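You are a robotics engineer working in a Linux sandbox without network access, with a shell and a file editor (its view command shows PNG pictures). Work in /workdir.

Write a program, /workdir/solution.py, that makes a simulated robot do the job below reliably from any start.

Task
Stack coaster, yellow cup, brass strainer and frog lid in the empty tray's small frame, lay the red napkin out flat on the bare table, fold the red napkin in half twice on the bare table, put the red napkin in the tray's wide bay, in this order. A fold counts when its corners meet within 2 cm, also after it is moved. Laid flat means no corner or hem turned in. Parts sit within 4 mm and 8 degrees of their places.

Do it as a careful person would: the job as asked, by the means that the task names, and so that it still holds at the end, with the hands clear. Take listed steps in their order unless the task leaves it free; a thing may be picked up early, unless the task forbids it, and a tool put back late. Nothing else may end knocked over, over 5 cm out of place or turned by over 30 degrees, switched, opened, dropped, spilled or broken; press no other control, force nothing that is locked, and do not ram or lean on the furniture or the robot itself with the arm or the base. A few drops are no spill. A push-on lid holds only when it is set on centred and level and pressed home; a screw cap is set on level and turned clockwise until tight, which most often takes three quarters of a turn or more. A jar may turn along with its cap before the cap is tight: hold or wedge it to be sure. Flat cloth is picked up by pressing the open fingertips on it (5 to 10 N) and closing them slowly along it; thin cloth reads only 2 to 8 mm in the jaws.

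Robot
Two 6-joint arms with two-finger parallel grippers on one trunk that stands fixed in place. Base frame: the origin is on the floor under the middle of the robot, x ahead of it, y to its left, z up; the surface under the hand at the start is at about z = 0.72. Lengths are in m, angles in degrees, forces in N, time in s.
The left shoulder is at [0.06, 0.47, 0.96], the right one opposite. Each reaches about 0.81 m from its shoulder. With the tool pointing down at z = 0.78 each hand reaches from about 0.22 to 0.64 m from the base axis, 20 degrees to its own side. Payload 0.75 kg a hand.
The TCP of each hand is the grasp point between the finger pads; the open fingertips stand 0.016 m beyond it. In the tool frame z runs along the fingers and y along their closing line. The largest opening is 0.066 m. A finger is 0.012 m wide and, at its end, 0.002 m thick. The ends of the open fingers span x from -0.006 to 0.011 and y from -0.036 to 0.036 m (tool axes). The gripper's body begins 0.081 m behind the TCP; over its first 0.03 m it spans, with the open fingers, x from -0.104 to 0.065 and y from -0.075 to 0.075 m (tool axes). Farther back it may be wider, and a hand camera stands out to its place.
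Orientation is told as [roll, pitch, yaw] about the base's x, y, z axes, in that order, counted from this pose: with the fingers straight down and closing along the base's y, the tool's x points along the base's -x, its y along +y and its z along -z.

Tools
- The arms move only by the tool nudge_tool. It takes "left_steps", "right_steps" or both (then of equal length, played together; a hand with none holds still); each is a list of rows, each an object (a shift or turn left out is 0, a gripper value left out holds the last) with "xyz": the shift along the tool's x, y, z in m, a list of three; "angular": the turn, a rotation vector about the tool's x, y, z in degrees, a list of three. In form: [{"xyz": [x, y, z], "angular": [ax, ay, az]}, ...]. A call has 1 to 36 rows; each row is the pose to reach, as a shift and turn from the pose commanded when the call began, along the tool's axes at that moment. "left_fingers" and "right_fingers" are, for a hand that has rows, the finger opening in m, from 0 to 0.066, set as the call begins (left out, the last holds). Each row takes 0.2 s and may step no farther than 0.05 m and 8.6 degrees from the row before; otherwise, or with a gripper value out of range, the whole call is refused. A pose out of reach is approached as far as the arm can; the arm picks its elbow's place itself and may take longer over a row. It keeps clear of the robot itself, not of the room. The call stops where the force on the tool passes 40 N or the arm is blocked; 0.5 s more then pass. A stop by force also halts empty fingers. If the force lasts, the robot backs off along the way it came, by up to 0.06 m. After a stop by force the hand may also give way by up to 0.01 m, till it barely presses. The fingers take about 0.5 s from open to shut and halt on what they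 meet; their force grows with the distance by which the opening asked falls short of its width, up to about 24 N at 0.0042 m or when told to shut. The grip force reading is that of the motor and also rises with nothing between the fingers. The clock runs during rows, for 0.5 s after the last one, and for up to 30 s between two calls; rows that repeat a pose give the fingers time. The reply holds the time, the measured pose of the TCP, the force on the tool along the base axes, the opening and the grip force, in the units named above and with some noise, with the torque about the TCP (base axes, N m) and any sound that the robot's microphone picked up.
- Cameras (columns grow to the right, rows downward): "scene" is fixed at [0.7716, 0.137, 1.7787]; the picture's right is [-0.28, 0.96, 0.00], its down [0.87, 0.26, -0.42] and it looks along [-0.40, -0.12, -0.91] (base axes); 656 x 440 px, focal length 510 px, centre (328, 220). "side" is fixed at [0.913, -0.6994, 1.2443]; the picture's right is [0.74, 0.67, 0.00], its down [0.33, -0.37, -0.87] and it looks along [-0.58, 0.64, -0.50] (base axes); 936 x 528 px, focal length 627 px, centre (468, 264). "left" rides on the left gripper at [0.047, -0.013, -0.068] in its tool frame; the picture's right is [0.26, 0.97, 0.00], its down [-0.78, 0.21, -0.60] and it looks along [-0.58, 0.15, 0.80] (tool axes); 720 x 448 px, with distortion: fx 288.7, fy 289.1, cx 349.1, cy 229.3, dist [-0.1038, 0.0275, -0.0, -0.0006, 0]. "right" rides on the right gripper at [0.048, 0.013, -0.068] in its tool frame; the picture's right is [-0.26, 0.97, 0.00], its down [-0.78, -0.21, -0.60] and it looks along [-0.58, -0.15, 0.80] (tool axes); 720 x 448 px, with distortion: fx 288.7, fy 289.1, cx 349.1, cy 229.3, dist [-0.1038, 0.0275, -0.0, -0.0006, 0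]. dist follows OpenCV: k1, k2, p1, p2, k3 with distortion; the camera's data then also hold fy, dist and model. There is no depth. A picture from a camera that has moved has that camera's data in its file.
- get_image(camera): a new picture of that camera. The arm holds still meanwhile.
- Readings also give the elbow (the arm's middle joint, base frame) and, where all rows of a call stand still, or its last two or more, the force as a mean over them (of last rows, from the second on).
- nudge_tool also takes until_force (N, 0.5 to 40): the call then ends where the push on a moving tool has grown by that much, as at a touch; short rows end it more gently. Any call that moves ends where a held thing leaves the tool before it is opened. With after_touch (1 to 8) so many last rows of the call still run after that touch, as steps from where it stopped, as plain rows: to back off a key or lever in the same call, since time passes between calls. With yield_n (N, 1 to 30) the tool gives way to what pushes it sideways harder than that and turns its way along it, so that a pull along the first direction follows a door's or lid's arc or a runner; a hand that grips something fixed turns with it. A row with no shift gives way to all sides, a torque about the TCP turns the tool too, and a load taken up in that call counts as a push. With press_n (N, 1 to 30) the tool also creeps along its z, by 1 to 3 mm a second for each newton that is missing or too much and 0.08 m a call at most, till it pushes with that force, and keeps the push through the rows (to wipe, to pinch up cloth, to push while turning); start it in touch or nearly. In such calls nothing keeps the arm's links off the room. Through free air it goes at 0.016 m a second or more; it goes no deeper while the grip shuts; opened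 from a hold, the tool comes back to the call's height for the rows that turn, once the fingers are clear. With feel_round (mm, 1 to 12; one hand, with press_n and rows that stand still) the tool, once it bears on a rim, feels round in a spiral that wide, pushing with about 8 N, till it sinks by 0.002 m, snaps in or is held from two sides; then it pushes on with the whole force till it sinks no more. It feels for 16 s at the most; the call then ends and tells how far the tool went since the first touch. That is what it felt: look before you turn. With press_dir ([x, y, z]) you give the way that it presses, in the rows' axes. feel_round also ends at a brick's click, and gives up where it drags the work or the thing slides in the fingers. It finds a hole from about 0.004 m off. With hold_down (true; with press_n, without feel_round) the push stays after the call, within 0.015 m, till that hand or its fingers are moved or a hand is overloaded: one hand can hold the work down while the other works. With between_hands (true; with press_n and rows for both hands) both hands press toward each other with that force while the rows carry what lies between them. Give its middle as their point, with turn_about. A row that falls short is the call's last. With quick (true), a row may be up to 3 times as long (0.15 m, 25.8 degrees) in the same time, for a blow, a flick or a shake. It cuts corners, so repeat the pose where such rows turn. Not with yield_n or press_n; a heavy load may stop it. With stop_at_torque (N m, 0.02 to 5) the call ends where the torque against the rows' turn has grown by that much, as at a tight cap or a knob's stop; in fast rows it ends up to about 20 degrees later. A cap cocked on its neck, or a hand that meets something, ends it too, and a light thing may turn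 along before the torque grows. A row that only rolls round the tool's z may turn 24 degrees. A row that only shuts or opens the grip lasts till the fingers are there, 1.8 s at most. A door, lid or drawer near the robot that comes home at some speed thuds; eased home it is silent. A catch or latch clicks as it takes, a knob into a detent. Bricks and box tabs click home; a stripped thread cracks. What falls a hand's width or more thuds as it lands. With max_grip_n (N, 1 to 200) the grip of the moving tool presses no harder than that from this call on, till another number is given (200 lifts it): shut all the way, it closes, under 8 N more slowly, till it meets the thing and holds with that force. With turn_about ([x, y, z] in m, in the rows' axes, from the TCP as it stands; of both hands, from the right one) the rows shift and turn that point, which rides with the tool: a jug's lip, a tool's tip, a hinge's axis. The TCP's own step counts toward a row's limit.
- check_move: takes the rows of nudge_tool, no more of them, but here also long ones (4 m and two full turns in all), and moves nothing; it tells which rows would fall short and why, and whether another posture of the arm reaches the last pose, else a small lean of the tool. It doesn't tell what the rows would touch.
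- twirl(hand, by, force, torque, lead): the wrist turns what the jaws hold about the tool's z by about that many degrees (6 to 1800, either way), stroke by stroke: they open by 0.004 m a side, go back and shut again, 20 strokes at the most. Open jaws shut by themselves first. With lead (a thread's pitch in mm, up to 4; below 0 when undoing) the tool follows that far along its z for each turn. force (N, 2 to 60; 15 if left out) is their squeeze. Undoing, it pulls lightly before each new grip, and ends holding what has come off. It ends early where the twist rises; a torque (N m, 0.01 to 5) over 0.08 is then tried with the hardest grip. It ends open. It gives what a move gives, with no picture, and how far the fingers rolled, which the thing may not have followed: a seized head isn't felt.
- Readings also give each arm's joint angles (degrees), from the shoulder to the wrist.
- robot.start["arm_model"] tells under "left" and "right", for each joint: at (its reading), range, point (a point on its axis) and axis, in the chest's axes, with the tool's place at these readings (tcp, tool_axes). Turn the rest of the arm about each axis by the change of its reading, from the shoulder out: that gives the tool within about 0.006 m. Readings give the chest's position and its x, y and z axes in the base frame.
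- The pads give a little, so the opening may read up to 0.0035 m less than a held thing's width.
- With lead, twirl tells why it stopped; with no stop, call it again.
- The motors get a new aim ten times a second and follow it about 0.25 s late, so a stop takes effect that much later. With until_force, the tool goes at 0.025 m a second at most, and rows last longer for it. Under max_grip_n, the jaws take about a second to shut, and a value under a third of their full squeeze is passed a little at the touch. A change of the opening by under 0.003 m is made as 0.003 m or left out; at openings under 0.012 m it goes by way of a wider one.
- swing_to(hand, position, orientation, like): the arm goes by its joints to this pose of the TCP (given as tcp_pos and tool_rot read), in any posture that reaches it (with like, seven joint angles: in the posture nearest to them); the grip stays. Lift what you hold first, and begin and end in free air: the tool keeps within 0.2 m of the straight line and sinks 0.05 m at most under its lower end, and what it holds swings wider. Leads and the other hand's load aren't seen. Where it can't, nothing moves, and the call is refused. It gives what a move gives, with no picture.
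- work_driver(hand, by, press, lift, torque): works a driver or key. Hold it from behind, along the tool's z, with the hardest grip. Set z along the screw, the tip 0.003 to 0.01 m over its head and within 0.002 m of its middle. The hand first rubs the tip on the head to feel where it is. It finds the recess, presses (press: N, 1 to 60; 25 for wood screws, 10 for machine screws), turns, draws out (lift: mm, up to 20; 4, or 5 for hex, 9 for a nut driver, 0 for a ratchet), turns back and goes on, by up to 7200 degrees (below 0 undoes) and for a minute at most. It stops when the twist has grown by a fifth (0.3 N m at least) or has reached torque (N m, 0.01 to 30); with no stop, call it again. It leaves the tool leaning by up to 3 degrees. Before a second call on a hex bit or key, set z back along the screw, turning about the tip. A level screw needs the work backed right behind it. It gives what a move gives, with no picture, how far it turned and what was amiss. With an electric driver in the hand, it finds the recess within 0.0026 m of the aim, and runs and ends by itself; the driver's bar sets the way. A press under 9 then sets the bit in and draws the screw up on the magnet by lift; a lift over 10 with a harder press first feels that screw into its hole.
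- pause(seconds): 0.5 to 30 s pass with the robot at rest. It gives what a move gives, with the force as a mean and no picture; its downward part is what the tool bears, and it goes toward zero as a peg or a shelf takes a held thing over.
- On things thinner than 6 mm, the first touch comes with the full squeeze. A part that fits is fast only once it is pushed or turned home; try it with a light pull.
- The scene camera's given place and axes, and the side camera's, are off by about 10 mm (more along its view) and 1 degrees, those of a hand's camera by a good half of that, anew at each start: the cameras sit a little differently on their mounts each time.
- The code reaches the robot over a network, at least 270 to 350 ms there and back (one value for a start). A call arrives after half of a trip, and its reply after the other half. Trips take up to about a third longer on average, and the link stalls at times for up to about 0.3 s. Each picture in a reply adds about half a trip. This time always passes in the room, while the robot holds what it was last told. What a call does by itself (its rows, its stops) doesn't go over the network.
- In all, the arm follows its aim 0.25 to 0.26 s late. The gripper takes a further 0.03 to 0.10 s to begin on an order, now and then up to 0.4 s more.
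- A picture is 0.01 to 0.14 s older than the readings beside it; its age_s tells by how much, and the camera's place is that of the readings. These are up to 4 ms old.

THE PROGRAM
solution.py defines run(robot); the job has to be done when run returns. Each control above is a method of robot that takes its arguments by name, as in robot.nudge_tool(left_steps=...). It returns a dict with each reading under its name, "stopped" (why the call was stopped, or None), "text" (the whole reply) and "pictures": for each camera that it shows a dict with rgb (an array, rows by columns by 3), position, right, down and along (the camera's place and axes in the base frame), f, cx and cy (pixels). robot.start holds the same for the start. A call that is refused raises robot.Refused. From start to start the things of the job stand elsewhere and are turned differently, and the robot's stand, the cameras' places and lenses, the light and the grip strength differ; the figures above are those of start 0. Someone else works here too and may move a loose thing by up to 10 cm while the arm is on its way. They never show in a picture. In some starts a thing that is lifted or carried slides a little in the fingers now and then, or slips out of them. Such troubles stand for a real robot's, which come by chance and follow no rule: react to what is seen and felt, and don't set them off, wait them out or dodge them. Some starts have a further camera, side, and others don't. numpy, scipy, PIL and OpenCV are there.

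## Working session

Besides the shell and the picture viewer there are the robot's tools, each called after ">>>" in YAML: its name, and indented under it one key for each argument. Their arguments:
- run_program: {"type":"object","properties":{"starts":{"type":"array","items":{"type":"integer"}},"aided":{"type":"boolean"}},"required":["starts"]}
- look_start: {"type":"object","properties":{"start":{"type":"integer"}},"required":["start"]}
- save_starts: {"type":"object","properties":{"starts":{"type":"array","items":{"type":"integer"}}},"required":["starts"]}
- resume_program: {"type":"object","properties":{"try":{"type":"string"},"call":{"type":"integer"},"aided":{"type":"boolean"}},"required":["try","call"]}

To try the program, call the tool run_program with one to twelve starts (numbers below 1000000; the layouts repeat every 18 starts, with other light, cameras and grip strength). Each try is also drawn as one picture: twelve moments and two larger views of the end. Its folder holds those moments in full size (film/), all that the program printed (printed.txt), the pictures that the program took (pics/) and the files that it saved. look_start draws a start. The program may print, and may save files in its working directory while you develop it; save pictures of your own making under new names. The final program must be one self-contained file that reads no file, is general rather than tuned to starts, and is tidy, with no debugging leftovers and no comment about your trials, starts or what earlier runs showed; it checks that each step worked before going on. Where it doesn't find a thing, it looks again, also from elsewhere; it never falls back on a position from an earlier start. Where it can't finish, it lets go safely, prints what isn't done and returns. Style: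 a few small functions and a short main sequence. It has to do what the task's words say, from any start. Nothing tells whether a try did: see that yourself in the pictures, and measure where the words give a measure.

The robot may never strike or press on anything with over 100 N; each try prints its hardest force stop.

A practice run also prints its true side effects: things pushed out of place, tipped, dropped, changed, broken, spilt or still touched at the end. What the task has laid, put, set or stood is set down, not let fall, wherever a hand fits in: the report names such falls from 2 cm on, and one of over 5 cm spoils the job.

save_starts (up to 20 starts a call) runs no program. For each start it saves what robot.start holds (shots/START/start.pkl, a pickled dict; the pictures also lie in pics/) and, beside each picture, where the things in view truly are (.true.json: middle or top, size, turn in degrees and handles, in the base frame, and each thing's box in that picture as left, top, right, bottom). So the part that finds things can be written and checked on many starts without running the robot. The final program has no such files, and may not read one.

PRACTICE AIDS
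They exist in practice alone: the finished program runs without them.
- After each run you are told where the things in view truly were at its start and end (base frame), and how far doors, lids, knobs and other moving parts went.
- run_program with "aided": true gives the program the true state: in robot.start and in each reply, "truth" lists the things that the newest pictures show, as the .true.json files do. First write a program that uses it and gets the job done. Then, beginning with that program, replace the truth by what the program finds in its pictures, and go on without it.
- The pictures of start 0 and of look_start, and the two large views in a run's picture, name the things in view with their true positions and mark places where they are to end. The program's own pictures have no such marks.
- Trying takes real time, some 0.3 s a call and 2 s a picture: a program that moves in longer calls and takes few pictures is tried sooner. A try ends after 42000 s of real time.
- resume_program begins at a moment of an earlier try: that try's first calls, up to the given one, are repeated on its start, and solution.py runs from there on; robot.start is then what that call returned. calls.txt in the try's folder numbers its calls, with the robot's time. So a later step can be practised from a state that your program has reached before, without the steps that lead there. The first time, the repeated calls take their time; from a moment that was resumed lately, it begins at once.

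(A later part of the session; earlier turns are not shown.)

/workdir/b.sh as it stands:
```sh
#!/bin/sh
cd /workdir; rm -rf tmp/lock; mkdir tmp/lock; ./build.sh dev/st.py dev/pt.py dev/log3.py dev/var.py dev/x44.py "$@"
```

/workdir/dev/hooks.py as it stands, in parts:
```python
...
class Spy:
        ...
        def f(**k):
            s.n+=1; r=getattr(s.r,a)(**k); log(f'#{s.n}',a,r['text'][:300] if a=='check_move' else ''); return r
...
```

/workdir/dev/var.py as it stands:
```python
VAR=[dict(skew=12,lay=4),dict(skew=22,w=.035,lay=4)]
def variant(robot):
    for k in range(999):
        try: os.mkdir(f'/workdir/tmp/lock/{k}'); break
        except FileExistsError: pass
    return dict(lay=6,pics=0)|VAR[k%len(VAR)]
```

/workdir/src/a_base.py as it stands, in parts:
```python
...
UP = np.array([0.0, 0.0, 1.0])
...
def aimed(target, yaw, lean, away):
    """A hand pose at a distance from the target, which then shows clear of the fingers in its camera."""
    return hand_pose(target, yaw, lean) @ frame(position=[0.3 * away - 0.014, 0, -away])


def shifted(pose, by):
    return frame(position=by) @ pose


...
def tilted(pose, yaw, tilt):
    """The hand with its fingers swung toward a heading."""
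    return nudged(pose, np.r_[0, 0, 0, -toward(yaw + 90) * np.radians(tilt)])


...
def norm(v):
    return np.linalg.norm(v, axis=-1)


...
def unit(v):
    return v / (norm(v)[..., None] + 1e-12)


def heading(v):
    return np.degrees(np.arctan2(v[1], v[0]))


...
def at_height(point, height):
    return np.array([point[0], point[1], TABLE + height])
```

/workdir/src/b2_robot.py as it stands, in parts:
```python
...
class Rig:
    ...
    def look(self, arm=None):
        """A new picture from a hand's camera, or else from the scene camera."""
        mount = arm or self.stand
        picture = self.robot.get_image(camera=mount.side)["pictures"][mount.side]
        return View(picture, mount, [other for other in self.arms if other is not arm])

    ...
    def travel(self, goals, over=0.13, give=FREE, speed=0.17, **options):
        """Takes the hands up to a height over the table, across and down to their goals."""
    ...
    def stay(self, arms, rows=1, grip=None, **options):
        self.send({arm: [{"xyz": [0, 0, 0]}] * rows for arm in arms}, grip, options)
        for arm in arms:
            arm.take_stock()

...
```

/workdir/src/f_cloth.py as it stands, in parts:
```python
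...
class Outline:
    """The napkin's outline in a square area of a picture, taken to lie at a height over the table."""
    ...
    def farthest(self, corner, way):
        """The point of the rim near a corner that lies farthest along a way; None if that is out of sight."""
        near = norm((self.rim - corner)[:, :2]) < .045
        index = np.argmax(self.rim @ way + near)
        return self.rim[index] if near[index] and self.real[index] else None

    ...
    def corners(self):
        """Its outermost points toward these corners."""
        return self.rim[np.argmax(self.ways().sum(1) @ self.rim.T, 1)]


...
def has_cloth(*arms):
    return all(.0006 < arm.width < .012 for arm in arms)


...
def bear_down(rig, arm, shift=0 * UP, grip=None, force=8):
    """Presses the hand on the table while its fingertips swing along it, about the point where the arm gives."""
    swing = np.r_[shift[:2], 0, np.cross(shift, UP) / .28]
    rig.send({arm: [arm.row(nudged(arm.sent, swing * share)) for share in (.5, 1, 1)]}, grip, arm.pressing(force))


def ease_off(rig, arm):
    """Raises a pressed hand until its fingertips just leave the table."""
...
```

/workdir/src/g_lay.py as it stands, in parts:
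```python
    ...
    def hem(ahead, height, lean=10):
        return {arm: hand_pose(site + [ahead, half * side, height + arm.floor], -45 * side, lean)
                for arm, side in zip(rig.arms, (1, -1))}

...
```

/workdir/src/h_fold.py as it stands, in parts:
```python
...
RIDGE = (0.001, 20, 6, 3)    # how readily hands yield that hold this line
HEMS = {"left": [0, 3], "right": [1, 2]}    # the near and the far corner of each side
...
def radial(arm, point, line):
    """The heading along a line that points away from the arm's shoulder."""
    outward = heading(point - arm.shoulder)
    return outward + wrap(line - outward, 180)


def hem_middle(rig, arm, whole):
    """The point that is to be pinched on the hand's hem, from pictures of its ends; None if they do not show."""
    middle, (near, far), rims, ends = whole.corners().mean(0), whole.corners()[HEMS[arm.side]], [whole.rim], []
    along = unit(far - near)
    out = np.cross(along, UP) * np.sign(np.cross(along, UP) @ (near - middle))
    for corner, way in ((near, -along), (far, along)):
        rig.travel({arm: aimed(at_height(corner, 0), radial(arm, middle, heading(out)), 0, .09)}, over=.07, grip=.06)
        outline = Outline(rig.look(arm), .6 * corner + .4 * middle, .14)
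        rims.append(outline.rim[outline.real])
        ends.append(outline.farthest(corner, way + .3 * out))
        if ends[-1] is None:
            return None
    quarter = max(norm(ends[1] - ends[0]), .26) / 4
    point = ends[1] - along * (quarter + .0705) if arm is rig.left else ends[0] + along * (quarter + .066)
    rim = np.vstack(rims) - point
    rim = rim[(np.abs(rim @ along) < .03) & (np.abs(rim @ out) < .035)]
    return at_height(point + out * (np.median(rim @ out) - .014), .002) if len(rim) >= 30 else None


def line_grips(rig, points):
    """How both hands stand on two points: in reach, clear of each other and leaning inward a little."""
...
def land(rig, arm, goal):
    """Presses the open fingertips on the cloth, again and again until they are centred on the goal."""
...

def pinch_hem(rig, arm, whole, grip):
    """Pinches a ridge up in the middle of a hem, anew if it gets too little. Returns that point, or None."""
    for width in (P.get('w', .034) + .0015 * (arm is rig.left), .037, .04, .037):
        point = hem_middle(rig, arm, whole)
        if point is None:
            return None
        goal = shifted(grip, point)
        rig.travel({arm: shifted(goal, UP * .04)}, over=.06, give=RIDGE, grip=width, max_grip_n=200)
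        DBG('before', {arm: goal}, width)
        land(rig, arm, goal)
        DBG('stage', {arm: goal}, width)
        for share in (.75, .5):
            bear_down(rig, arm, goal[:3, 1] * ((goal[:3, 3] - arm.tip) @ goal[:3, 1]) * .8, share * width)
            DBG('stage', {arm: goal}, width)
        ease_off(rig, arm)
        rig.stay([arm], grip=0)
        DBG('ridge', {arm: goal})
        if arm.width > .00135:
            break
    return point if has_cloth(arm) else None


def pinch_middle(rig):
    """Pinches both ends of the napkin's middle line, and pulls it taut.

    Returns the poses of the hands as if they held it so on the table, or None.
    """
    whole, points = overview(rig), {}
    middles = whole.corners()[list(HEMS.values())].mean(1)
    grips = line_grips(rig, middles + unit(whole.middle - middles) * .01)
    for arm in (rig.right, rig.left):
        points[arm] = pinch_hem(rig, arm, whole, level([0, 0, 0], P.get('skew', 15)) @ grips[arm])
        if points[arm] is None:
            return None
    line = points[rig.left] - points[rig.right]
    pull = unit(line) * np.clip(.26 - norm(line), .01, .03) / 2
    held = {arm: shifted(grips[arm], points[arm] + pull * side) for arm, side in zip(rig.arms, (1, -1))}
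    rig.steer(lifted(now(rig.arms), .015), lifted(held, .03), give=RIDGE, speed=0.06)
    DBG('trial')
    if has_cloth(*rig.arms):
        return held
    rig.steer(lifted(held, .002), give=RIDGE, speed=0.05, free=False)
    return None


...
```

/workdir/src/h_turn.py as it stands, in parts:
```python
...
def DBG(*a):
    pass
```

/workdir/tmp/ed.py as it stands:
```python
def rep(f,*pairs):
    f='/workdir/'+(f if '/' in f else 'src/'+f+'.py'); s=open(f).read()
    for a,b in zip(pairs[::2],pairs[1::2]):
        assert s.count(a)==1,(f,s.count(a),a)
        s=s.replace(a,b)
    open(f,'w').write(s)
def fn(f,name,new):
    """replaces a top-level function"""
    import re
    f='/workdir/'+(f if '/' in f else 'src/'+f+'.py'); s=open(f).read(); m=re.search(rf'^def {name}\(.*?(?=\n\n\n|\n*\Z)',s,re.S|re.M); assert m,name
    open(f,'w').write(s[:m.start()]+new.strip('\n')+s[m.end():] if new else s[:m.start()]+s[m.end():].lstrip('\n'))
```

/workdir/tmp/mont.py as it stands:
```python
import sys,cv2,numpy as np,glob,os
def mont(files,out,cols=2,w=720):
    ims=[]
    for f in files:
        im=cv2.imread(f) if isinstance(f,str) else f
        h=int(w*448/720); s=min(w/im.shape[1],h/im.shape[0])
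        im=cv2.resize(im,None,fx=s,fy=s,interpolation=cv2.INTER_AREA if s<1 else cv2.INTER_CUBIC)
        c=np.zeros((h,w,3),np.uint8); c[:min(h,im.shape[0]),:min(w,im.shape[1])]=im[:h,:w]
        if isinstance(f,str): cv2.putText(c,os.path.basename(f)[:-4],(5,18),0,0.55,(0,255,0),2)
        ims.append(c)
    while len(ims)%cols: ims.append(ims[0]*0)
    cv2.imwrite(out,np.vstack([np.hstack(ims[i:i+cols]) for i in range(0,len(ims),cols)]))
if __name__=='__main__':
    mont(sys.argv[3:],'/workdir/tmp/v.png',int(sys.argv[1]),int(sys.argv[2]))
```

```bash
cd /workdir; sed -n 571,680p runs/251_start414/dev.txt | cut -c1-220; grep -n "^def DBG" -A3 solution.py | head; grep -n "'before'" solution.py | cut -c1-100
```

```text
RES  before [-133, 142, -118, 99]
#266 t=500.5 rt=712 1 {} l:[0.4092, 0.1171, 0.7704][-1.0, 14.2, -70.8] F[-3.8, 4.5, 2.5] w0.0356  
   miss l [ 3.3  0.  -0.6]
#267 t=502.2 rt=716 4 {} l:[0.404, 0.1177, 0.7424][-1.2, 14.6, -70.8] F[1.9, -0.3, 2.5] w0.0356  
   miss l [-2.   0.6  1.3]
#268 t=503.6 rt=720 3 {'press_n': 8, 'press_dir': [-0.26268752870316964, -0.012924115200782281, 0.9647943975324997]} l:[0.4024, 0.1196, 0.7387][-1.4, 14.9, -71.0] F[-1.6, 2.4, 11.2] w0.0353  
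RES   land l [3, -3, 3] 0.5
#269 t=504.9 rt=724 2 {} l:[0.406, 0.1165, 0.7804][-1.8, 15.1, -71.5] F[1.7, -2.1, -5.7] w0.0356  
   miss l [ -2.1   1.1 -10.5]
#270 t=505.9 rt=727 1 {} l:[0.4074, 0.1155, 0.7751][-1.1, 14.1, -71.0] F[1.2, -1.6, 2.7] w0.0356  
   miss l [-0.5 -0.2  4.1]
#271 t=507.8 rt=733 5 {} l:[0.4091, 0.1155, 0.742][-1.2, 14.3, -71.2] F[-7.8, 8.4, 3.4] w0.0356  
   miss l [ 1.1 -0.3  0.9]
#272 t=509.3 rt=737 3 {'press_n': 8, 'press_dir': [-0.2581573578621055, -0.013132426953676151, 0.9660136220281591]} l:[0.4098, 0.1152, 0.7392][-1.1, 14.1, -71.4] F[0.2, -1.4, 10.7] w0.0356  
RES   land l [-3, 3, 1] 0.8
#273 t=510.6 rt=741 2 {} l:[0.3994, 0.1204, 0.7784][-1.8, 15.7, -71.4] F[8.5, -8.9, -5.6] w0.0356  
   miss l [ -6.5   4.  -12.5]
#274 t=511.6 rt=744 1 {} l:[0.4076, 0.1162, 0.7772][-1.4, 14.2, -70.7] F[-7.2, 7.2, 2.4] w0.0356  
   miss l [ 1.7 -0.6  6.2]
#275 t=513.5 rt=749 5 {} l:[0.4051, 0.1174, 0.7397][-1.0, 14.6, -71.0] F[-1.3, 1.3, 3.5] w0.0356  
   miss l [-0.7  0.6 -1.4]
#276 t=515.0 rt=753 3 {'press_n': 8, 'press_dir': [-0.2628314883109893, -0.016219505174595254, 0.9647054143126397]} l:[0.4051, 0.1174, 0.7393][-1.0, 14.6, -71.2] F[-2.8, 1.9, 9.4] w0.0353  
RES   land l [0, -1, 2] 0.9
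RES   st [[0, -1]]
#277 t=516.4 rt=756 3 {'press_n': 8, 'press_dir': [-0.26293712508016703, -0.016166453039768647, 0.9646775181638108], 'left_fingers': 0.026625000000000003} l:[0.4038, 0.1167, 0.7391][-0.9, 14.8, -71.6] F[3.1, -3.2, 11.9] 
RES   st [[0, -2]]
#278 t=518.4 rt=760 3 {'press_n': 8, 'press_dir': [-0.2664140416225691, -0.017778942562750085, 0.9636946962745402], 'left_fingers': 0.017750000000000002} l:[0.4029, 0.1168, 0.7391][-0.8, 15.0, -71.7] F[-4.1, 4.7, 9.6] w0
RES   st [[0, -3]]
#279 t=519.4 rt=763 1 {} l:[0.4027, 0.119, 0.7394][-0.8, 15.3, -71.3] F[1.1, -1.8, -1.0] w0.0188  
   miss l [-0.2  2.3 -2.2]
#280 t=520.5 rt=765 1 {} l:[0.4038, 0.1181, 0.7401][-0.7, 15.0, -71.4] F[-0.7, 1.6, -2.2] w0.0188  
   miss l [ 0.9  1.3 -1.5]
RES  eased [[-1, 1, 1]] [0.0188]
#281 t=521.7 rt=767 1 {'left_fingers': 0.0} l:[0.4041, 0.1177, 0.7404][-0.7, 14.9, -71.4] F[1.5, -1.1, -3.1] w0.0  ['left_mean force: [0.22, 0.14, -2.75]', 'right_mean force: [1.2, 1.18, -1.22]']
#282 pic {'camera': 'side'}
RES  tilts [1.0, 0.9, 1.0, 1.1] [-1.1, -1.2, -1.3, -1.3]
RES pinch [0.0, 1.7] hand [-2] moved [1, 0, 0, 0] now [-130, 144, -119, 98]
   ease 0.0 ['hd-83 t0>0']
#283 t=524.5 rt=774 7 {'left_fingers': 0.06} l:[0.2731, 0.137, 0.8253][-2.0, -0.3, -79.8] F[4.8, -7.7, -2.7] w0.0599  
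   miss l [-1.1  3.2 -3. ]
#284 pic {'camera': 'left'}
   ease 0.0 ['hd-83 t0>0']
#285 t=528.0 rt=781 10 {'left_fingers': 0.06} l:[0.5379, 0.1652, 0.8294][-2.2, -2.0, -80.4] F[-1.5, 1.2, 2.6] w0.0599  
   miss l [2.  0.4 0.7]
#286 pic {'camera': 'left'}
   ease 0.0 ['hd-74 t15>103']
#287 t=531.6 rt=789 10 {'max_grip_n': 200, 'left_fingers': 0.037} l:[0.4054, 0.1178, 0.7823][-1.1, 14.8, -71.4] F[-0.9, 1.7, 2.1] w0.037  
   miss l [-0.8 -1.4  1.4]
#288 pic {'camera': 'side'}
RES  before [-132, 141, -119, 98]
#289 t=533.2 rt=793 1 {} l:[0.4082, 0.1209, 0.7706][-0.9, 14.0, -70.8] F[1.1, -1.9, 2.8] w0.037  
   miss l [ 2.1  1.4 -0.4]
#290 t=534.9 rt=796 4 {} l:[0.4062, 0.118, 0.7418][-1.3, 14.0, -70.8] F[-6.8, 7.8, 3.5] w0.037  
   miss l [-0.1 -1.6  0.6]
#291 t=536.3 rt=798 3 {'press_n': 8, 'press_dir': [-0.25273045056311105, -0.011221807801341672, 0.9674716483638355]} l:[0.406, 0.1179, 0.7393][-1.3, 14.1, -70.8] F[-5.2, 5.1, 10.3] w0.0367  
RES   land l [-2, -1, 1] 0.6
RES   st [[-2, -1]]
#292 t=537.8 rt=802 3 {'press_n': 8, 'press_dir': [-0.25436777333729166, -0.011147790468770917, 0.9670433096067065], 'left_fingers': 0.027749999999999997} l:[0.4047, 0.1171, 0.739][-1.4, 14.3, -71.0] F[-8.2, 7.2, 11.2] w
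RES   st [[-2, -2]]
#293 t=539.3 rt=805 3 {'press_n': 8, 'press_dir': [-0.25774042572012523, -0.009443155583937825, 0.9661680494418278], 'left_fingers': 0.0185} l:[0.4047, 0.1163, 0.739][-1.0, 14.4, -71.4] F[-8.1, 7.0, 12.1] w0.0182  
RES   st [[-3, -2]]
#294 t=540.3 rt=807 1 {} l:[0.4045, 0.1164, 0.7392][-1.0, 14.5, -71.1] F[-1.6, 0.9, 0.8] w0.0182  
   miss l [-0.2  0.1 -2.3]
#295 t=541.4 rt=809 1 {} l:[0.4033, 0.118, 0.7391][-1.2, 14.6, -71.3] F[8.4, -10.3, 1.4] w0.0179  
   miss l [-1.4  1.8 -2.4]
#296 t=542.4 rt=811 1 {} l:[0.405, 0.1186, 0.7404][-0.9, 14.7, -71.7] F[1.6, -2.5, -1.9] w0.0179  
   miss l [ 0.4  2.4 -1. ]
RES  eased [[-2, 1, 1]] [0.0179]
#297 t=543.7 rt=814 1 {'left_fingers': 0.0} l:[0.4059, 0.118, 0.7404][-0.8, 14.5, -71.7] F[3.5, -2.8, -2.3] w0.0  ['left_mean force: [2.78, -3.06, -2.41]', 'right_mean force: [0.72, 0.59, -1.08]']
#298 pic {'camera': 'side'}
RES  tilts [0.9, 0.6, 0.5, 0.9] [-1.4, -1.4, -1.4, -1.4]
RES pinch [0.0, 1.7] hand [0] moved [5, 2, 0, 0] now [-127, 144, -119, 98]
   ease 0.0 ['hd-83 t0>0']
#299 t=546.5 rt=820 7 {'left_fingers': 0.06} l:[0.2735, 0.1355, 0.8263][-1.9, 0.0, -79.5] F[5.5, -7.5, -5.1] w0.0599  
   miss l [-0.7  1.8 -2. ]
#300 pic {'camera': 'left'}
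   ease 0.0 ['hd-83 t0>0']
#301 t=549.9 rt=828 10 {'left_fingers': 0.06} l:[0.5374, 0.1665, 0.826][-2.4, -1.9, -80.0] F[-13.0, 7.9, 0.0] w0.0599  
   miss l [ 1.4  1.7 -2.7]
#302 pic {'camera': 'left'}
   ease 0.0 ['hd-74 t15>103']
#303 t=553.5 rt=836 10 {'max_grip_n': 200, 'left_fingers': 0.04} l:[0.4052, 0.1184, 0.7809][-1.2, 14.6, -72.0] F[0.3, 0.0, 2.7] w0.04  
   miss l [-3.4 -1.3 -0. ]
#304 pic {'camera': 'side'}
RES  before [-129, 141, -119, 97]
#305 t=555.1 rt=839 1 {} l:[0.4106, 0.1215, 0.7712][-1.1, 14.2, -70.5] F[-6.8, 7.2, 2.4] w0.04  
   miss l [2.  1.7 0.2]
#306 t=556.8 rt=842 4 {} l:[0.4091, 0.1184, 0.7428][-0.9, 14.0, -71.0] F[-5.5, 5.7, 3.4] w0.04  
   miss l [ 0.5 -1.6  1.7]
#307 t=558.3 rt=845 3 {'press_n': 8, 'press_dir': [-0.25306218895843663, -0.018034096715802906, 0.9672819133402679]} l:[0.4089, 0.1188, 0.7394][-0.9, 14.2, -71.1] F[-3.6, 2.8, 9.4] w0.0398  
RES   land l [-2, 0, 1] 1.0
RES   st [[-2, 0]]
#308 t=559.9 rt=849 3 {'press_n': 8, 'press_dir': [-0.2564399528749641, -0.017881681077080054, 0.9663947413202041], 'left_fingers': 0.03} l:[0.4077, 0.118, 0.739][-1.1, 14.4, -71.4] F[-1.7, 1.0, 11.7] w0.03  
RES   st [[-2, -2]]
#309 t=561.4 rt=852 3 {'press_n': 8, 'press_dir': [-0.25987120124321483, -0.01446727715001308, 0.9655349070107582], 'left_fingers': 0.02} l:[0.4072, 0.1172, 0.739][-1.1, 14.3, -71.8] F[-1.4, 1.5, 11.4] w0.0202  
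RES   st [[-3, -2]]
#310 t=562.5 rt=854 1 {} l:[0.407, 0.1174, 0.7392][-1.1, 14.4, -71.5] F[-1.4, 0.6, 1.2] w0.0202  
   miss l [-0.2  0.2 -2.3]
#311 t=563.5 rt=856 1 {} l:[0.4056, 0.1197, 0.7389][-1.1, 14.7, -71.6] F[8.9, -9.9, 0.2] w0.0199  
   miss l [-1.6  2.6 -2.6]
#312 t=564.7 rt=859 1 {} l:[0.4077, 0.1171, 0.7429][-1.0, 14.4, -71.9] F[-1.4, 1.0, -1.9] w0.0199  
   miss l [ 0.5 -0.1  1.4]
RES  eased [[0, 1, 4]] [0.0199]
#313 t=566.0 rt=861 1 {'left_fingers': 0.0} l:[0.4081, 0.1167, 0.7429][-1.0, 14.2, -71.9] F[-0.3, 0.7, -1.2] w0.0  ['left_mean force: [0.2, -0.63, -1.23]', 'right_mean force: [0.44, 0.46, -0.65]']
#314 pic {'camera': 'side'}
RES  tilts [0.8, 1.0, 0.8, 0.8] [-1.4, -1.4, -1.5, -1.5]
RES pinch [0.0, 1.7] hand [-1] moved [6, 1, 0, 0] now [-122, 143, -119, 97]
   ease 0.0 ['hd-83 t0>0']
#315 t=568.8 rt=868 7 {'left_fingers': 0.06} l:[0.2728, 0.137, 0.8245][-1.9, 0.1, -79.7] F[6.2, -7.8, -2.5] w0.0594  
   miss l [-1.4  3.3 -3.8]
1931:def DBG(*a):
1932-    pass
1933-
1934-
--
2188:def DBG(n,*a):
2189-    rig=HAS['rig']
2190-    if n=='before':
2191-        goals,w=a; ax=turn(-UP*np.radians(P.get('skew',15)))@unit(list(goals.values())[0][:3,1]*[1,1,0]); HAS['ax']=ax=ax*np.sign(ax[0]+ax[1]); c=HAS['c0']=tc(); L,R_=rig.arms; HAS['tl']={x:[mtilt(x)] for x in rig.arms}
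--
1591:        DBG('before', {arm: goal}, width)
2190:    if n=='before':
```

```bash
cd /workdir; sed -n 2150,2215p solution.py | cut -c1-420; ls runs/251_start414 runs/251_start414/pics | head -40
```

```text
    """edge: point on the hem where the finger goes in"""
    F=lambda d,z,w=OPEN:{a:shovel(edge+toward(h)*d+UP*z,h,slope,roll,w)}; back=Q.get('back',.012); c0=tc(False); z=Q.get('zc',-.002)
    rel=lambda:((lowtip(a)-edge)@level([0,0,0],h)[:3,:3]*1000).round(1).tolist(); L=[]
    rig.move(F(-back,.03),speed=.06); rig.move(F(-back,.012),speed=.04); rig.move(F(-back,z),speed=.02,free=False); L.append(rel())
    for d in Q.get('ds',(.008,.024)):
        rig.move(F(d,z),speed=Q.get('speed',.03),free=False); R.get_image(camera=a.side); L.append((rel(),mm((tc(False)-c0)[idx])))
    rig.stay([a],grip=0,max_grip_n=200); c=tc(); log('RES scoop',a.side[0],*L); log('RES   w',a.width,'tip',loc(a.tip-edge,h),'moved',mm((c-c0)[idx]),'in',[inhand(a,p) for p in c[idx]],jj(a))
def h_draw(r,rig,heap,site): c=tc(); log('RES heap',mm(c-site),tn())
wrapfn('draw_out',h_draw)
def rectof(o):
    (_,wh,a)=cv2.minAreaRect(o.rim[:,:2].astype(np.float32)); c=o.corners(); return mm(sorted(wh)),round(wrap(a,90)),round(o.area/wh[0]/wh[1],2),mm(norm(c-np.roll(c,1,0)))
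_lo=look_over
def look_over(rig): HAS['view']=_lo(rig); return HAS['view']
def h_over(r,rig,h=None):
    HAS['ol']=r; log('RES  overview',round(r.area,4),*rectof(r),tn())
wrapfn('overview',h_over)
def h_close(r,rig,a,tip,inward):
    c=tc(False); log('RES  close',a.side[0],r and (nearest(c,r[0]),mm(r[0]-c[nearest(c,r[0])]),round(inward),round(r[1]),round(r[2])))
wrapfn('close_up',h_close)
def h_sweep(r,rig,a,g):
    c=tc(); log('RES  sweep',r,a.side[0],a.width,show(g),mm(a.tip-g[:3,3]),[mm((p-a.tip)@a.pose[:3,:3]) for p in c if norm(p-a.tip)<.05])
wrapfn('sweep',h_sweep)
def h_str(r,rig,k): c=tc(); log('RES  straight',r and (mm(r[0]-k[0])[:2],round(k[1]),round(r[1]),round(r[2])),mm([norm(c[1]-c[2])]),rig.right.width)
wrapfn('straighten',h_str)
def h_spread(r,rig,site,half): c=tc(); log('RES  spread',*sides(c),mm(c[:,2]-TABLE),tn(),half,[a.width for a in rig.arms])
wrapfn('spread',h_spread)
def sv(t,**X):
    save(HAS['rig'],t,o1=HAS.get('o1'),**X)
    if P.get('stop')==t: raise Trouble('stop')
def h_lay(r,rig):
    r=HAS['ol'].corners(); c=tc(False); o=[nearest(c,p) for p in r]; HAS['o1']=[o[k] for k in (0,3,1,2)]; c=c[o]
    log('RES laid',o,mm(norm(c-np.roll(c,1,0))),mm(norm(c-np.roll(c,2,0))[:2]),mm(c[:,2]-TABLE),tn()); shot()
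TOPS=[]
def top(view,mid,h=.003,r=.16):
    x,y=np.meshgrid(np.arange(r,-r,-r/150),np.arange(r,-r,-r/150),indexing='ij'); pts=np.dstack([x+mid[0],y+mid[1],0*x+TABLE+h])
    im=sample(view.rgb,view.project(pts)).copy(); TOPS.append(im); cv2.imwrite(f'top{len(TOPS):02d}.png',im[...,::-1])
def shot(): top(HAS['view'],HAS['ol'].middle)
def mtilt(a): return round(float(np.degrees(np.arcsin(a.pose[2,1]))),1)
def DBG(n,*a):
    rig=HAS['rig']
    if n=='before':
        goals,w=a; ax=turn(-UP*np.radians(P.get('skew',15)))@unit(list(goals.values())[0][:3,1]*[1,1,0]); HAS['ax']=ax=ax*np.sign(ax[0]+ax[1]); c=HAS['c0']=tc(); L,R_=rig.arms; HAS['tl']={x:[mtilt(x)] for x in rig.arms}
        HAS['own']=own=(L,L,R_,R_); log('RES  before',mm([(c[i]-goals.get(x,x.pose)[:3,3])@ax for i,x in zip(HAS['o1'],own)]))
    if n=='stage':
        for x in rig.arms: HAS['tl'][x].append(mtilt(x))
        log('RES   st',[mm((x.tip-g[:3,3])@g[:3,:2]) for x,g in a[0].items()])
    if n=='land': log('RES   land',a[0].side[0],mm((a[0].tip-a[1][:3,3])@a[1][:3,:3]),mtilt(a[0]))
    if n=='eased': log('RES  eased',[mm((x.tip-p[:3,3])@level([0,0,0],heading(p[:3,1])-90)[:3,:3]) for x,p in a[0].items()],[x.width for x in a[0]]); pics(rig,*a[0])
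    if n=='trial': log('RES  trial',[x.width for x in rig.arms])
    if n=='grips': log('RES  grips',mm(tc(False)[:,2]-TABLE),a[0],mm([a[1],norm(a[2][0]-a[2][1])]))
    if n=='down': HAS['end']=a[0]; c=tc()[HAS['o1']]; log('RES  down',a[0][:2].round(3),mm((c[1::2]-c[::2])[:,:2]),mm([norm(rig.left.tip-rig.right.tip)]),[show(x.pose) for x in rig.arms],[x.width for x in rig.arms])
def h_f1(r,rig):
    c=tc(); o=HAS['o1']; log('RES F1',r,'T-B left',mm(c[o[1]]-c[o[0]]),'right',mm(c[o[3]]-c[o[2]])); shot()
def h_pl(r,rig,goals,*_):
    c=tc(); ax=HAS['ax']; o=HAS['o1']; log('RES  tilts',*HAS['tl'].values())
    log('RES pinch',[round(a.width*1000,1) for a in rig.arms],'hand',mm([(a.tip-g[:3,3])@ax for a,g in goals.items()]),'moved',mm((c-HAS['c0'])[o]@ax),'now',mm([(c[i]-x.tip)@ax for i,x in zip(o,HAS['own'])]))
_DBG=DBG
def EU(end,p): return mm(np.asarray(p)@end.axes.T)
def O4(c): o=HAS['o1']; return c[[o[0],o[1],o[3],o[2]]]   # bottom to top in the packet
def held_idx(end): return slice(2,4) if end.side>0 else slice(0,4)
def pics(rig,*arms):
    if P.get('pics',1):
        for a in arms: SPY[0].get_image(camera=a.side)
def DBG(n,*a):
    rig=HAS['rig']; _DBG(n,*a)
    if n=='end': end=a[0]; c=HAS['c0']=O4(tc()); log('RES end',end.side,mm(end.corner[:2]),round(end.yaw),EU(end,c-end.corner))
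runs/251_start414:
calls.txt
dev.txt
film
film.png
log.pkl
pics
printed.txt
solution.py
top01.png
top02.png

runs/251_start414/pics:
000_left.json
000_left.png
000_right.json
000_right.png
000_scene.json
000_scene.png
000_side.json
000_side.png
002_scene.json
002_scene.png
005_left.json
005_left.png
007_left.json
007_left.png
008_right.json
008_right.png
011_left.json
011_left.png
012_right.json
012_right.png
015_left.json
015_left.png
016_right.json
016_right.png
019_left.json
019_left.png
020_right.json
```

```bash
cd /workdir; for d in runs/249_* runs/248_* runs/242_*; do echo -n "${d:5:3} ${d:14} "; grep "RES pinch\|RES F1\|RES  grips\|Trouble\|RES Error" $d/dev.txt | sed -e 's/RES  grips \[[^]]*\] \(\[[^]]*\]\).*/L\1/; s/RES pinch//; s/hand.*moved/mv/; s/ now .*/ | /; s/RES F1.*T-B/F1/' | tr -d '\n,' | cut -c1-260; echo; done
```

```text
249 398 L[15 15] [1.7 65.9] mv [17 -12 -1 0] |  [1.7 1.8] mv [-1 4 12 -27] | F1 left [12 20 4] right [21 27 3]

249 399 L[-15  20] [1.6 65.8] mv [6 -14 0 0] |  [1.6 1.6] mv [3 4 13 -13] | F1 left [9 39 -3] right [5 17 5]

249 400 L[-15  20] [1.7 65.5] mv [13 -13 0 0] |  [1.7 1.7] mv [-1 1 12 -12] | F1 left [8 8 3] right [3 3 8]

249 401 L[15 15] [1.7 65.8] mv [25 -11 0 0] |  [1.7 1.7] mv [-2 3 13 -15] | F1 left [9 42 0] right [16 30 9]

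249 402 L[15 15] [1.6 65.6] mv [15 -11 -2 1] |  [1.6 1.6] mv [0 3 16 -24] | F1 left [12 10 4] right [9 22 0]

249 403 L[-25  20] [0.0 65.6] mv [9 1 -1 0] |  [0.0 65.6] mv [6 1 -1 0] |  [1.8 65.6] mv [14 -1 -3 0] |  [1.8 1.8] mv [0 3 12 -14] | F1 left [29 -9 3] right [8 -3 8]

249 404 L[-15  20] [0.0 65.7] mv [0 0 1 0] |  [1.7 65.7] mv [11 -14 -1 0] |  [1.7 1.7] mv [-1 2 13 -14] | F1 left [4 11 7] right [11 16 0]

249 405 L[-10  15] [1.8 65.5] mv [10 -12 0 0] |  [1.8 1.6] mv [-1 2 16 -17] | F1 left [10 11 5] right [0 25 10]

249 406 RES lay_out Trouble the napkin does not lie flatRES Trouble the napkin does not lie flat

249 407 L[-15  20] [1.7 66.0] mv [9 -15 0 2] |  [1.7 1.7] mv [1 1 14 -13] | F1 left [3 8 0] right [7 10 9]

249 408 RES lay_out Trouble the napkin does not lie flatRES Trouble the napkin does not lie flat

249 412 L[-15  20] [1.9 66.0] mv [16 -12 -4 1] |  [1.9 1.9] mv [-3 1 11 -14] | F1 left [7 10 3] right [8 13 4]

248 386 L[-15  20] [1.0 1.7] mv [1 -10 16 -11] | F1 left [20 10 1] right [10 12 7]

248 387 L[ 0 15] [1.6 1.6] mv [12 -10 11 -22] | F1 left [8 7 8] right [1 16 4]

248 388 L[ 5 15] [0.0 1.8] mv [2 5 11 -25] |  [2.1 1.8] mv [14 -13 1 4] | F1 left [6 11 5] right [14 16 0]

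248 389 RES Trouble cannot find the lid

248 390 L[-15  30] [1.6 1.9] mv [42 -12 23 -7] | F1 left [10 7 0] right [8 10 -2]RES Trouble cannot pick up the folded napkin

248 391 L[-15  20] [1.7 5.9] mv [5 -13 12 -22] | F1 left [3 11 2] right [1 10 8]

248 392 L[15 15] [1.9 1.6] mv [14 -11 15 -15] | F1 left [4 13 6] right [-4 25 5]

248 393 L[-15  20] [1.9 5.3] mv [14 -12 15 -22] | F1 left [5 11 2] right [11 24 8]

248 394 L[-15  20] [1.8 1.8] mv [10 -14 10 -9] | F1 left [7 9 7] right [4 12 7]

248 395 L[15 15] [1.9 1.7] mv [13 -12 16 -11] | F1 left [8 9 4] right [8 9 8]

248 396 L[-15  20] [0.0 1.6] mv [2 6 15 -14] |  [1.8 1.6] mv [14 -11 0 3] | F1 left [4 12 6] right [8 12 7]

248 397 L[-15  20] [1.8 1.6] mv [11 -9 15 -13] | F1 left [0 10 5] right [9 18 6]

242 374 L[-15  20] [1.9 1.7] mv [8 -14 12 -11] | F1 left [2 6 6] right [-1 5 6]

242 375 L[-15  20] [1.6 1.1] mv [13 -11 1 -7] | F1 left [-2 4 8] right [-19 16 2]RES Trouble the napkin has come unfolded

242 376 L[15 15] [1.9 1.9] mv [11 -12 12 -13] | F1 left [5 8 6] right [6 8 6]

242 377 L[15 15] [1.7 1.7] mv [12 -9 19 -12] | F1 left [10 7 3] right [9 16 0]

242 378 L[-15  20] [0.0 1.7] mv [0 5 15 -14] |  [1.7 1.7] mv [13 -13 0 1] | F1 left [6 12 2] right [6 9 8]

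242 379 L[-15  20] [1.1 1.6] mv [-2 -14 11 -24] | F1 left [0 14 4] right [0 21 3]RES Trouble the napkin has come unfolded

242 380 L[15 15] [1.8 1.8] mv [15 -11 17 -6] | F1 left [6 13 7] right [10 15 2]

242 381 L[-15  20] [0.0 1.7] mv [-3 1 16 -10] |  [1.7 1.7] mv [11 -11 1 0] | F1 left [7 10 7] right [1 12 7]

242 382 L[-15  20] [0.0 1.6] mv [-7 -3 14 -15] |  [1.9 1.6] mv [9 -10 1 1] | F1 left [7 13 3] right [4 11 9]

242 383 L[15 15] [2.0 1.8] mv [9 -13 13 -21] | F1 left [9 14 4] right [17 17 5]

242 384 L[15 15] [1.9 1.9] mv [15 -19 15 -13] | F1 left [12 11 5] right [11 11 4]

242 385 RES lay_out Trouble the napkin does not lie flatRES Trouble the napkin does not lie flat
```

```bash
cd /workdir; grep -n "^def tilted" -A8 src/a_base.py; grep -n "^def edge_pose" -A8 src/*.py; grep -n "^def level" -A8 src/a_base.py; python3 - <<'E'
import cv2,glob,numpy as np
ims=[]
for s,ks in (('414',('282','298')),('421',None)):
    fs=sorted(glob.glob(f'/workdir/runs/251_start{s}/pics/*_side.png'))
    print(s,[f[-12:] for f in fs][-60:])
E
```

```text
65:def tilted(pose, yaw, tilt):
66-    """The hand with its fingers swung toward a heading."""
67-    return nudged(pose, np.r_[0, 0, 0, -toward(yaw + 90) * np.radians(tilt)])
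68-
69-
70-def apply(pose, points):
71-    return np.asarray(points) @ pose[:3, :3].T + pose[:3, 3]
72-
73-
src/f_cloth.py:154:def edge_pose(point, yaw, lean):
src/f_cloth.py-155-    """A hand with the lowest part of its fingertips on a point."""
src/f_cloth.py-156-    return hand_pose(point, yaw, lean) @ frame(position=[-.0025 - .0085 * np.clip(lean / 8, -1, 1), 0, 0])
src/f_cloth.py-157-
src/f_cloth.py-158-
src/f_cloth.py-159-def bear_down(rig, arm, shift=0 * UP, grip=None, force=8):
src/f_cloth.py-160-    """Presses the hand on the table while its fingertips swing along it, about the point where the arm gives."""
src/f_cloth.py-161-    swing = np.r_[shift[:2], 0, np.cross(shift, UP) / .28]
src/f_cloth.py-162-    rig.send({arm: [arm.row(nudged(arm.sent, swing * share)) for share in (.5, 1, 1)]}, grip, arm.pressing(force))
42:def level(position, yaw=0.0):
43-    return frame(turn(UP * np.radians(yaw)), position)
44-
45-
46-def hand_pose(tip, yaw=0.0, lean=0.0):
47-    """Fingers down, closing across the heading yaw and leaning toward it."""
48-    return level(tip, yaw) @ frame(turn([0, -np.radians(lean), 0]) @ np.diag([-1.0, 1, -1]))
49-
50-
414 ['000_side.png', '243_side.png', '253_side.png', '256_side.png', '264_side.png', '272_side.png', '274_side.png', '286_side.png', '297_side.png', '303_side.png', '321_side.png', '327_side.png', '338_side.png', '344_side.png', '354_side.png', '361_side.png', '371_side.png', '381_side.png', '394_side.png', '401_side.png', '415_side.png', '421_side.png', '442_side.png', '448_side.png', '468_side.png', '474_side.png', '487_side.png', '497_side.png', '506_side.png', '513_side.png', '522_side.png', '528_side.png', '540_side.png', '547_side.png', '557_side.png', '563_side.png', '582_side.png', '585_side.png', '589_side.png']
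421 ['664_side.png', '668_side.png', '670_side.png', '672_side.png', '674_side.png', '676_side.png', '683_side.png', '686_side.png', '689_side.png', '693_side.png', '695_side.png', '697_side.png', '702_side.png', '706_side.png', '708_side.png', '721_side.png', '725_side.png', '727_side.png', '729_side.png', '731_side.png', '733_side.png', '742_side.png', '759_side.png', '763_side.png', '765_side.png', '767_side.png', '769_side.png', '771_side.png', '781_side.png', '796_side.png', '800_side.png', '802_side.png', '804_side.png', '806_side.png', '808_side.png', '818_side.png', '832_side.png', '833_side.png', '841_side.png', '854_side.png', '858_side.png', '860_side.png', '862_side.png', '864_side.png', '866_side.png', '874_side.png', '888_side.png', '892_side.png', '894_side.png', '896_side.png', '898_side.png', '900_side.png', '909_side.png', '922_side.png', '923_side.png', '931_side.png', '946_side.png', '947_side.png', '955_side.png', '956_side.png']
```

```bash
cd /workdir/tmp; cat > e1.py <<'E'
from ed import *
fn('h_fold','hem_middle','''def hem_middle(rig, arm, whole):
    """Looks at both ends of the hand's hem. Returns the point to pinch and the mean of the ends, or None."""
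    middle, (near, far), rims, ends = whole.corners().mean(0), whole.corners()[HEMS[arm.side]], [whole.rim], []
    along = unit(far - near)
    out = np.cross(along, UP) * np.sign(np.cross(along, UP) @ (near - middle))
    for corner, way in ((near, -along), (far, along)):
        rig.travel({arm: aimed(at_height(corner, 0), radial(arm, middle, heading(out)), 0, .09)}, over=.07, grip=.06)
        outline = Outline(rig.look(arm), .6 * corner + .4 * middle, .14)
        rims.append(outline.rim[outline.real])
        ends.append(outline.farthest(corner, way + .3 * out))
        if ends[-1] is None:
            return None
    quarter = max(norm(ends[1] - ends[0]), .26) / 4
    point = ends[1] - along * (quarter + .0705) if arm is rig.left else ends[0] + along * (quarter + .066)
    rim = np.vstack(rims) - point
    rim = rim[(np.abs(rim @ along) < .03) & (np.abs(rim @ out) < .035)]
    if len(rim) < 30:
        return None
    return at_height(point + out * (np.median(rim @ out) - .014), .002), np.mean(ends, axis=0)
''')
fn('h_fold','pinch_hem','''def pinch_hem(rig, arm, whole, grip):
    """Pinches a ridge up in the middle of a hem. Returns that point, or None.

    If it gets too little, it pinches anew. Where one finger has pushed the hem along, the other one is set lower for that.
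    """
    before = None
    for width in (.035, .036, .037, .038):
        found = hem_middle(rig, arm, whole)
        if found is None:
            return None
        point, centre = found
        if before is not None:
            grip = tilted(grip, heading(grip[:3, 1]), np.clip(600 * (before - centre) @ grip[:3, 1], -1.8, 1.8))
        before, goal = centre, shifted(grip, point)
        rig.travel({arm: shifted(goal, UP * .04)}, over=.06, give=RIDGE, grip=width, max_grip_n=200)
        DBG('before', {arm: goal}, width)
        land(rig, arm, goal)
        DBG('stage', {arm: goal}, width)
        for share in (.75, .5):
            bear_down(rig, arm, goal[:3, 1] * ((goal[:3, 3] - arm.tip) @ goal[:3, 1]) * .8, share * width)
            DBG('stage', {arm: goal}, width)
        ease_off(rig, arm)
        rig.stay([arm], grip=0)
        DBG('ridge', {arm: goal})
        if arm.width > .00135:
            break
    return point if has_cloth(arm) else None
''')
rep('h_fold',"P.get('skew', 15)","P.get('skew', 17)")
E
python3 e1.py; cd ..; sed -i "s/P.get('skew',15)/P.get('skew',17)/" dev/*.py; sed -i '1s/.*/VAR=[dict(lay=4)]/' dev/var.py; ./b.sh; cat tmp/dry5.py; grep -n "^def nudged" -A6 src/a_base.py
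```

```text
2308 solution.py
import sys,os; sys.path.insert(0,'tmp')
import lib
from dry import *
C={}; OUT=[]
class FO(Outline):
    def __init__(s,*a):
        c=C['c']; s.rim=np.vstack([np.linspace(c[k],c[(k+1)%4],268) for k in range(4)]); s.real=np.ones(len(s.rim),bool); s.middle=c.mean(0); s.area=.07
lib.Outline=FO; lib.overview=lambda r,*a:FO(); lib.has_cloth=lambda *a:True
def dbg(n,*a):
    if n=='grips': OUT.append(str(a[0])+' %.1f'%(a[1]*1000))
    if n in('ridge','trial','hang','down'): OUT.append(n+' '+C['r'].stat())
    if n=='ridge':
        for arm in a[0]: arm.width=.0017
lib.DBG=dbg; lib.P["skew"]=22; lib.draw_down=lambda *a:0
for n in map(int,sys.argv[1:] or range(18)):
    r=C['r']=Dry(n); OUT.clear()
    for p in PARTS: p.put(seat(p)); mark(r.room,p)
    try:
        park(r); r.reset(); s=lay_site(r.room); C['c']=s+np.array([[-.012,.131,.003],[-.012,-.131,.003],[.256,-.131,.003],[.256,.131,.003]])
        fold_once(r)
    except Trouble as e: OUT.append(str(e)+r.stat())
    print(n,' | '.join(OUT))
60:def nudged(pose, change):
61-    """The pose after a shift and a turn (radians) about its own origin."""
62-    return frame(turn(change[3:]) @ pose[:3, :3], pose[:3, 3] + change[:3])
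63-
64-
65-def tilted(pose, yaw, tilt):
66-    """The hand with its fingers swung toward a heading."""
```

```bash
cd /workdir; sed -i 's/lib.P\["skew"\]=22/lib.P["skew"]=17/' tmp/dry5.py; head -c 600 tmp/lib.py; (timeout 100 python3 tmp/dry5.py 12 0 16 17 2>&1 | cut -c1-330) & (timeout 100 python3 tmp/dry5.py 6 8 9 10 11 2>&1 | cut -c1-330); wait
```

```text
import sys; sys.path.insert(0,"/workdir/tmp")
import pickle,sys,json,glob,time
for f in sorted(glob.glob('/workdir/src/*.py')): exec(compile(open(f).read(),f,'exec'))
np.set_printoptions(precision=3,suppress=True,linewidth=200)
def truth(n):
    T={}
    for f in glob.glob(f'/workdir/shots/{n}/pics/*.true.json'):
        for t in json.load(open(f))['things']: T[t['name']]=t
    if 'guest tray' not in T: b=T["tray's wide bay"]['top']; T['guest tray']=dict(centre=[b[0],b[1]-.044,.728],yaw=-90.,foot_top_z=[.72,.736])
    return T
def startof(n): return pickle.load(open(f'/workdir/shots/{n}/start.12 [-15  35] 0.0 | ridge 38/27/93 MISS65 | ridge 11/50/70 | trial 41/46/95
0 [15 15] 0.0 | ridge 20/43/82 | ridge 12/33/56 | trial 19/35/81
16 [15 15] 0.0 | ridge 23/39/90 | ridge 9/39/52 | trial 22/36/89
17 [15 15] 0.0 | ridge 20/43/81 | ridge 13/32/57 | trial 19/34/80
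6 [15 15] 0.0 | ridge 20/43/81 | ridge 12/33/56 | trial 19/35/80
8 [15 15] 0.0 | ridge 20/42/82 | ridge 12/34/55 | trial 20/36/81
9 [10 15] 0.0 | ridge 24/38/97 | ridge 4/53/50 | trial 23/35/95
10 [15 15] 0.0 | ridge 24/38/97 | ridge 7/45/50 | trial 23/35/96
11 [-15  20] 0.0 | ridge 22/51/72 | ridge 10/43/66 | trial 21/44/72
```

```bash
cd /workdir; cat tmp/dry.py | cut -c1-260; grep -n "def travel" -A42 src/b2_robot.py; grep -n "def strain" -A30 src/b1_room.py
```

```text
import sys,os; sys.path.insert(0,'tmp')
from lib import *
class Dry(Rig):
    def __init__(s,n):
        Rig.__init__(s,Fake(startof(n))); T=truth(n); s.reset()
        for k,th in NAMES.items():
            th.put(level([*T[k]['centre'][:2],TABLE],wrap(T[k]['yaw']+90,90 if th is DISH else 180)))
        mark(s.room,TRAY,DISH); s.room.edge=TRAY.place[0]-.128; s.room.put('crate',at_height(TRAY.place+[.344,.231,0],.155),[.203,.203,.158])
    def reset(s): s.j4=s.j6=s.miss=s.worst=0; s.j5=99
    def stat(s):
        r=f"{s.j4:.0f}/{s.j5:.0f}/{s.j6:.0f}"+(f" MISS{s.miss*1000:.0f}" if s.miss>.002 else '')+(f" S{s.worst*1000:.0f}" if s.worst>.003 else ''); s.reset(); return r
    def ease(s,*a,**k):
        e,w=Rig.ease(s,*a,**k)
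        if not any(a[1]): return e,w
        s.worst=max(s.worst,w)
        if w>.003 and not k.get('alone') and os.environ.get('V'):
            for i,g in enumerate(e):
                G={**now(s.arms),**g}; P={x:p[None] for x,p in G.items()}; W={x:x.width for x in G}; t=s.room.strain(P,W,G)[0]
                if t.max()>.003:
                    nb=len(Room.RADII); names=['span','near','bend','roll','wedge','elbow']+['table']*(nb-6)+[f'{b}{j}' for b in s.room.boxes for j in range(nb)]
                    names=[x.side[0]+':'+n for x in G for n in names]+[f'arms{j}' for j in range(nb)]
                    print('   ',i,len(e),[(names[j],round(t[j]*1000)) for j in np.argsort(-t)[:3]],[(p[:3,3].round(3).tolist(),round(heading(p[:3,1])-90),round(np.degrees(np.arccos(-p[2,2]))),round(heading(p[:3,2]))) for p in G.values()])
        return e,w
    def move(s,*st,speed=.14,grip=None,**k):
        for g in fill([now(st[0]),*st],.02,4):
            for a,p in g.items():
                a.joints,m=a.solve(p,a.joints); d=np.degrees(a.joints); s.miss=max(s.miss,m); s.j4=max(s.j4,abs(d[3])); s.j5=min(s.j5,d[4]); s.j6=max(s.j6,abs(d[5]))
                if grip is not None: a.width=max(grip,.003)
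        return True
    def stay(s,arms,rows=1,grip=None,**k):
        for a in arms:
            if grip is not None: a.width=.053 if k.get('max_grip_n')==22 else max(grip,.003)
    def look(s,arm=None): return None
    def send(s,rows,grip,o): s.stay(list(rows),grip=grip)
def still_there(*a): return True
def in_hand(*a): pass
if __name__=='__main__':
  import lib; lib.still_there=still_there; lib.in_hand=in_hand
  for n in map(int,sys.argv[1:] or range(18)):
    r=Dry(n); o=[]
    try:
        park(r); tour(r); o.append('tour '+r.stat()); mark(r.room,*PARTS)
        for p in PARTS:
            del r.room.boxes[p.name]; c,*plan=plan_grip(r,p,p.pose,seat(p))
            if c>=NO_WAY: o.append(p.name[:3]+' NOWAY'); p.put(seat(p))
            else: shift(r,p,seat(p),*plan); o.append(f"{p.name[:3]} {plan[0].side[0]}{plan[1]},{plan[2]:.0f},{plan[3]:.0f} "+r.stat())
            mark(r.room,p)
        park(r); r.reset()
        class O: middle=DISH.place
        lib.overview=lambda *a:O; draw_out(r,lay_site(r.room)); o.append('draw '+r.stat()+str(r.right.tip[:2].round(2)))
    except Trouble as e: o.append(str(e)+r.stat())
    print(n,' | '.join(o))
184:    def travel(self, goals, over=0.13, give=FREE, speed=0.17, **options):
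185-        """Takes the hands up to a height over the table, across and down to their goals."""
186-        def raised(pose):
187-            return shifted(pose, UP * max(0, TABLE + over - pose[2, 3]))
188-
189-        first, last = ({arm: raised(poses[arm]) for arm in goals} for poses in (now(goals), goals))
190-        halfway = {arm: arm.halfway(first[arm], last[arm]) for arm in goals}
191-        return self.steer(first, halfway, last, goals, give=give, speed=speed, **options)
192-
193-    def move(self, *stations, speed=0.14, grip=None, free=True, **options):
194-        """Takes the hands through stations, each a pose for every moving arm. True unless stopped.
195-
196-        What a free move misses, the next one makes up for; not so where a touch may hold it back.
197-        """
198-        arms = list(stations[0])
199-        dense = fill([now(arms), *stations], 0.2 * speed, 5.0)
200-        plans = {arm: arm.lead([station[arm] for station in dense]) for arm in arms}
201-        for first in range(0, len(dense), 27):
202-            part = {arm: plan[first:first + 27] for arm, plan in plans.items()}
203-            if not self.send({arm: [arm.row(pose) for pose, _ in plan] for arm, plan in part.items()}, grip, options):
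204-                return False
205-            for arm, plan in part.items():
206-                arm.sent, arm.play = plan[-1]
207-        for arm in arms:
208-            if free:
209-                arm.take_stock()
210-        return True
211-
212-    def send(self, rows, grip, options):
213-        call = dict(options)
214-        for arm in rows:
215-            call[arm.side + "_steps"] = rows[arm]
216-            if grip is not None:
217-                call[arm.side + "_fingers"] = float(grip)
218-        try:
219-            reply = self.robot.nudge_tool(**call)
220-        except self.robot.Refused as refusal:
221-            raise Trouble(f"a move was refused ({refusal})")
222-        self.slipped = "left the tool" in (reply["stopped"] or "") and any(arm.width > .04 for arm in rows)
223-        short = bool(reply["stopped"]) or "out of reach" in reply["text"]
224-        for arm in self.arms:
225-            arm.note(reply)
226-            if reply["stopped"] or (arm in rows and (short or "press_n" in options)):
55:    def strain(self, poses, widths, moving):
56-        """By how much the moving arms pass each limit, for stacks of poses of one or both arms."""
57-        parts = [self.arm_strain(arm, poses[arm], widths[arm]) for arm in poses]
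58-        over = [part[1] for arm, part in zip(poses, parts) if arm in moving]
59-        if len(parts) == 2:
60-            apart = norm(parts[0][0][:, :, None] - parts[1][0][:, None]) - self.RADII - self.RADII[:, None]
61-            over.append((3 * self.MARGIN - apart.min(-1)) / 2)
62-        return np.maximum(np.hstack(over), 0)
63-
64-    def ease(self, goals, widths, give, change=None):
65-        """Poses near the goals that pass no limit, the change that leads to them and the strain left.
66-
67-        give tells, for each arm that may yield, how readily it does: the shift, then the turns
68-        about its heading, its closing line and the vertical.
69-        """
70-        scale = np.concatenate([np.r_[[g[0]] * 3, np.radians(g[1:])] for g in give.values()])
71-        last = np.zeros(len(scale)) if change is None else change
72-        change, probes = last, np.vstack([np.zeros(len(scale)), np.eye(len(scale)) * 0.01])
73-
74-        def varied(changes):
75-            poses = {arm: np.repeat(goal[None], len(changes), 0) for arm, goal in goals.items()}
76-            for arm, part in zip(give, np.split(changes * scale, len(give), 1)):
77-                axes = level([0, 0, 0], heading(goals[arm][:3, 1]) - 90)[:3, :3]
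78-                tilt, spin = (Rotation.from_rotvec(part[:, 3:] * share @ axes.T) for share in ([1, 1, 0], [0, 0, 1]))
79-                poses[arm][:, :3, :3] = (spin * tilt).as_matrix() @ goals[arm][:3, :3]
80-                poses[arm][:, :3, 3] += part[:, :3]
81-            return poses
82-
83-        for round_ in range(50):
84-            over = self.strain(varied(change + probes), widths, give) / 0.001
85-            slope = (over[1:] - over[0]) / 0.01
```

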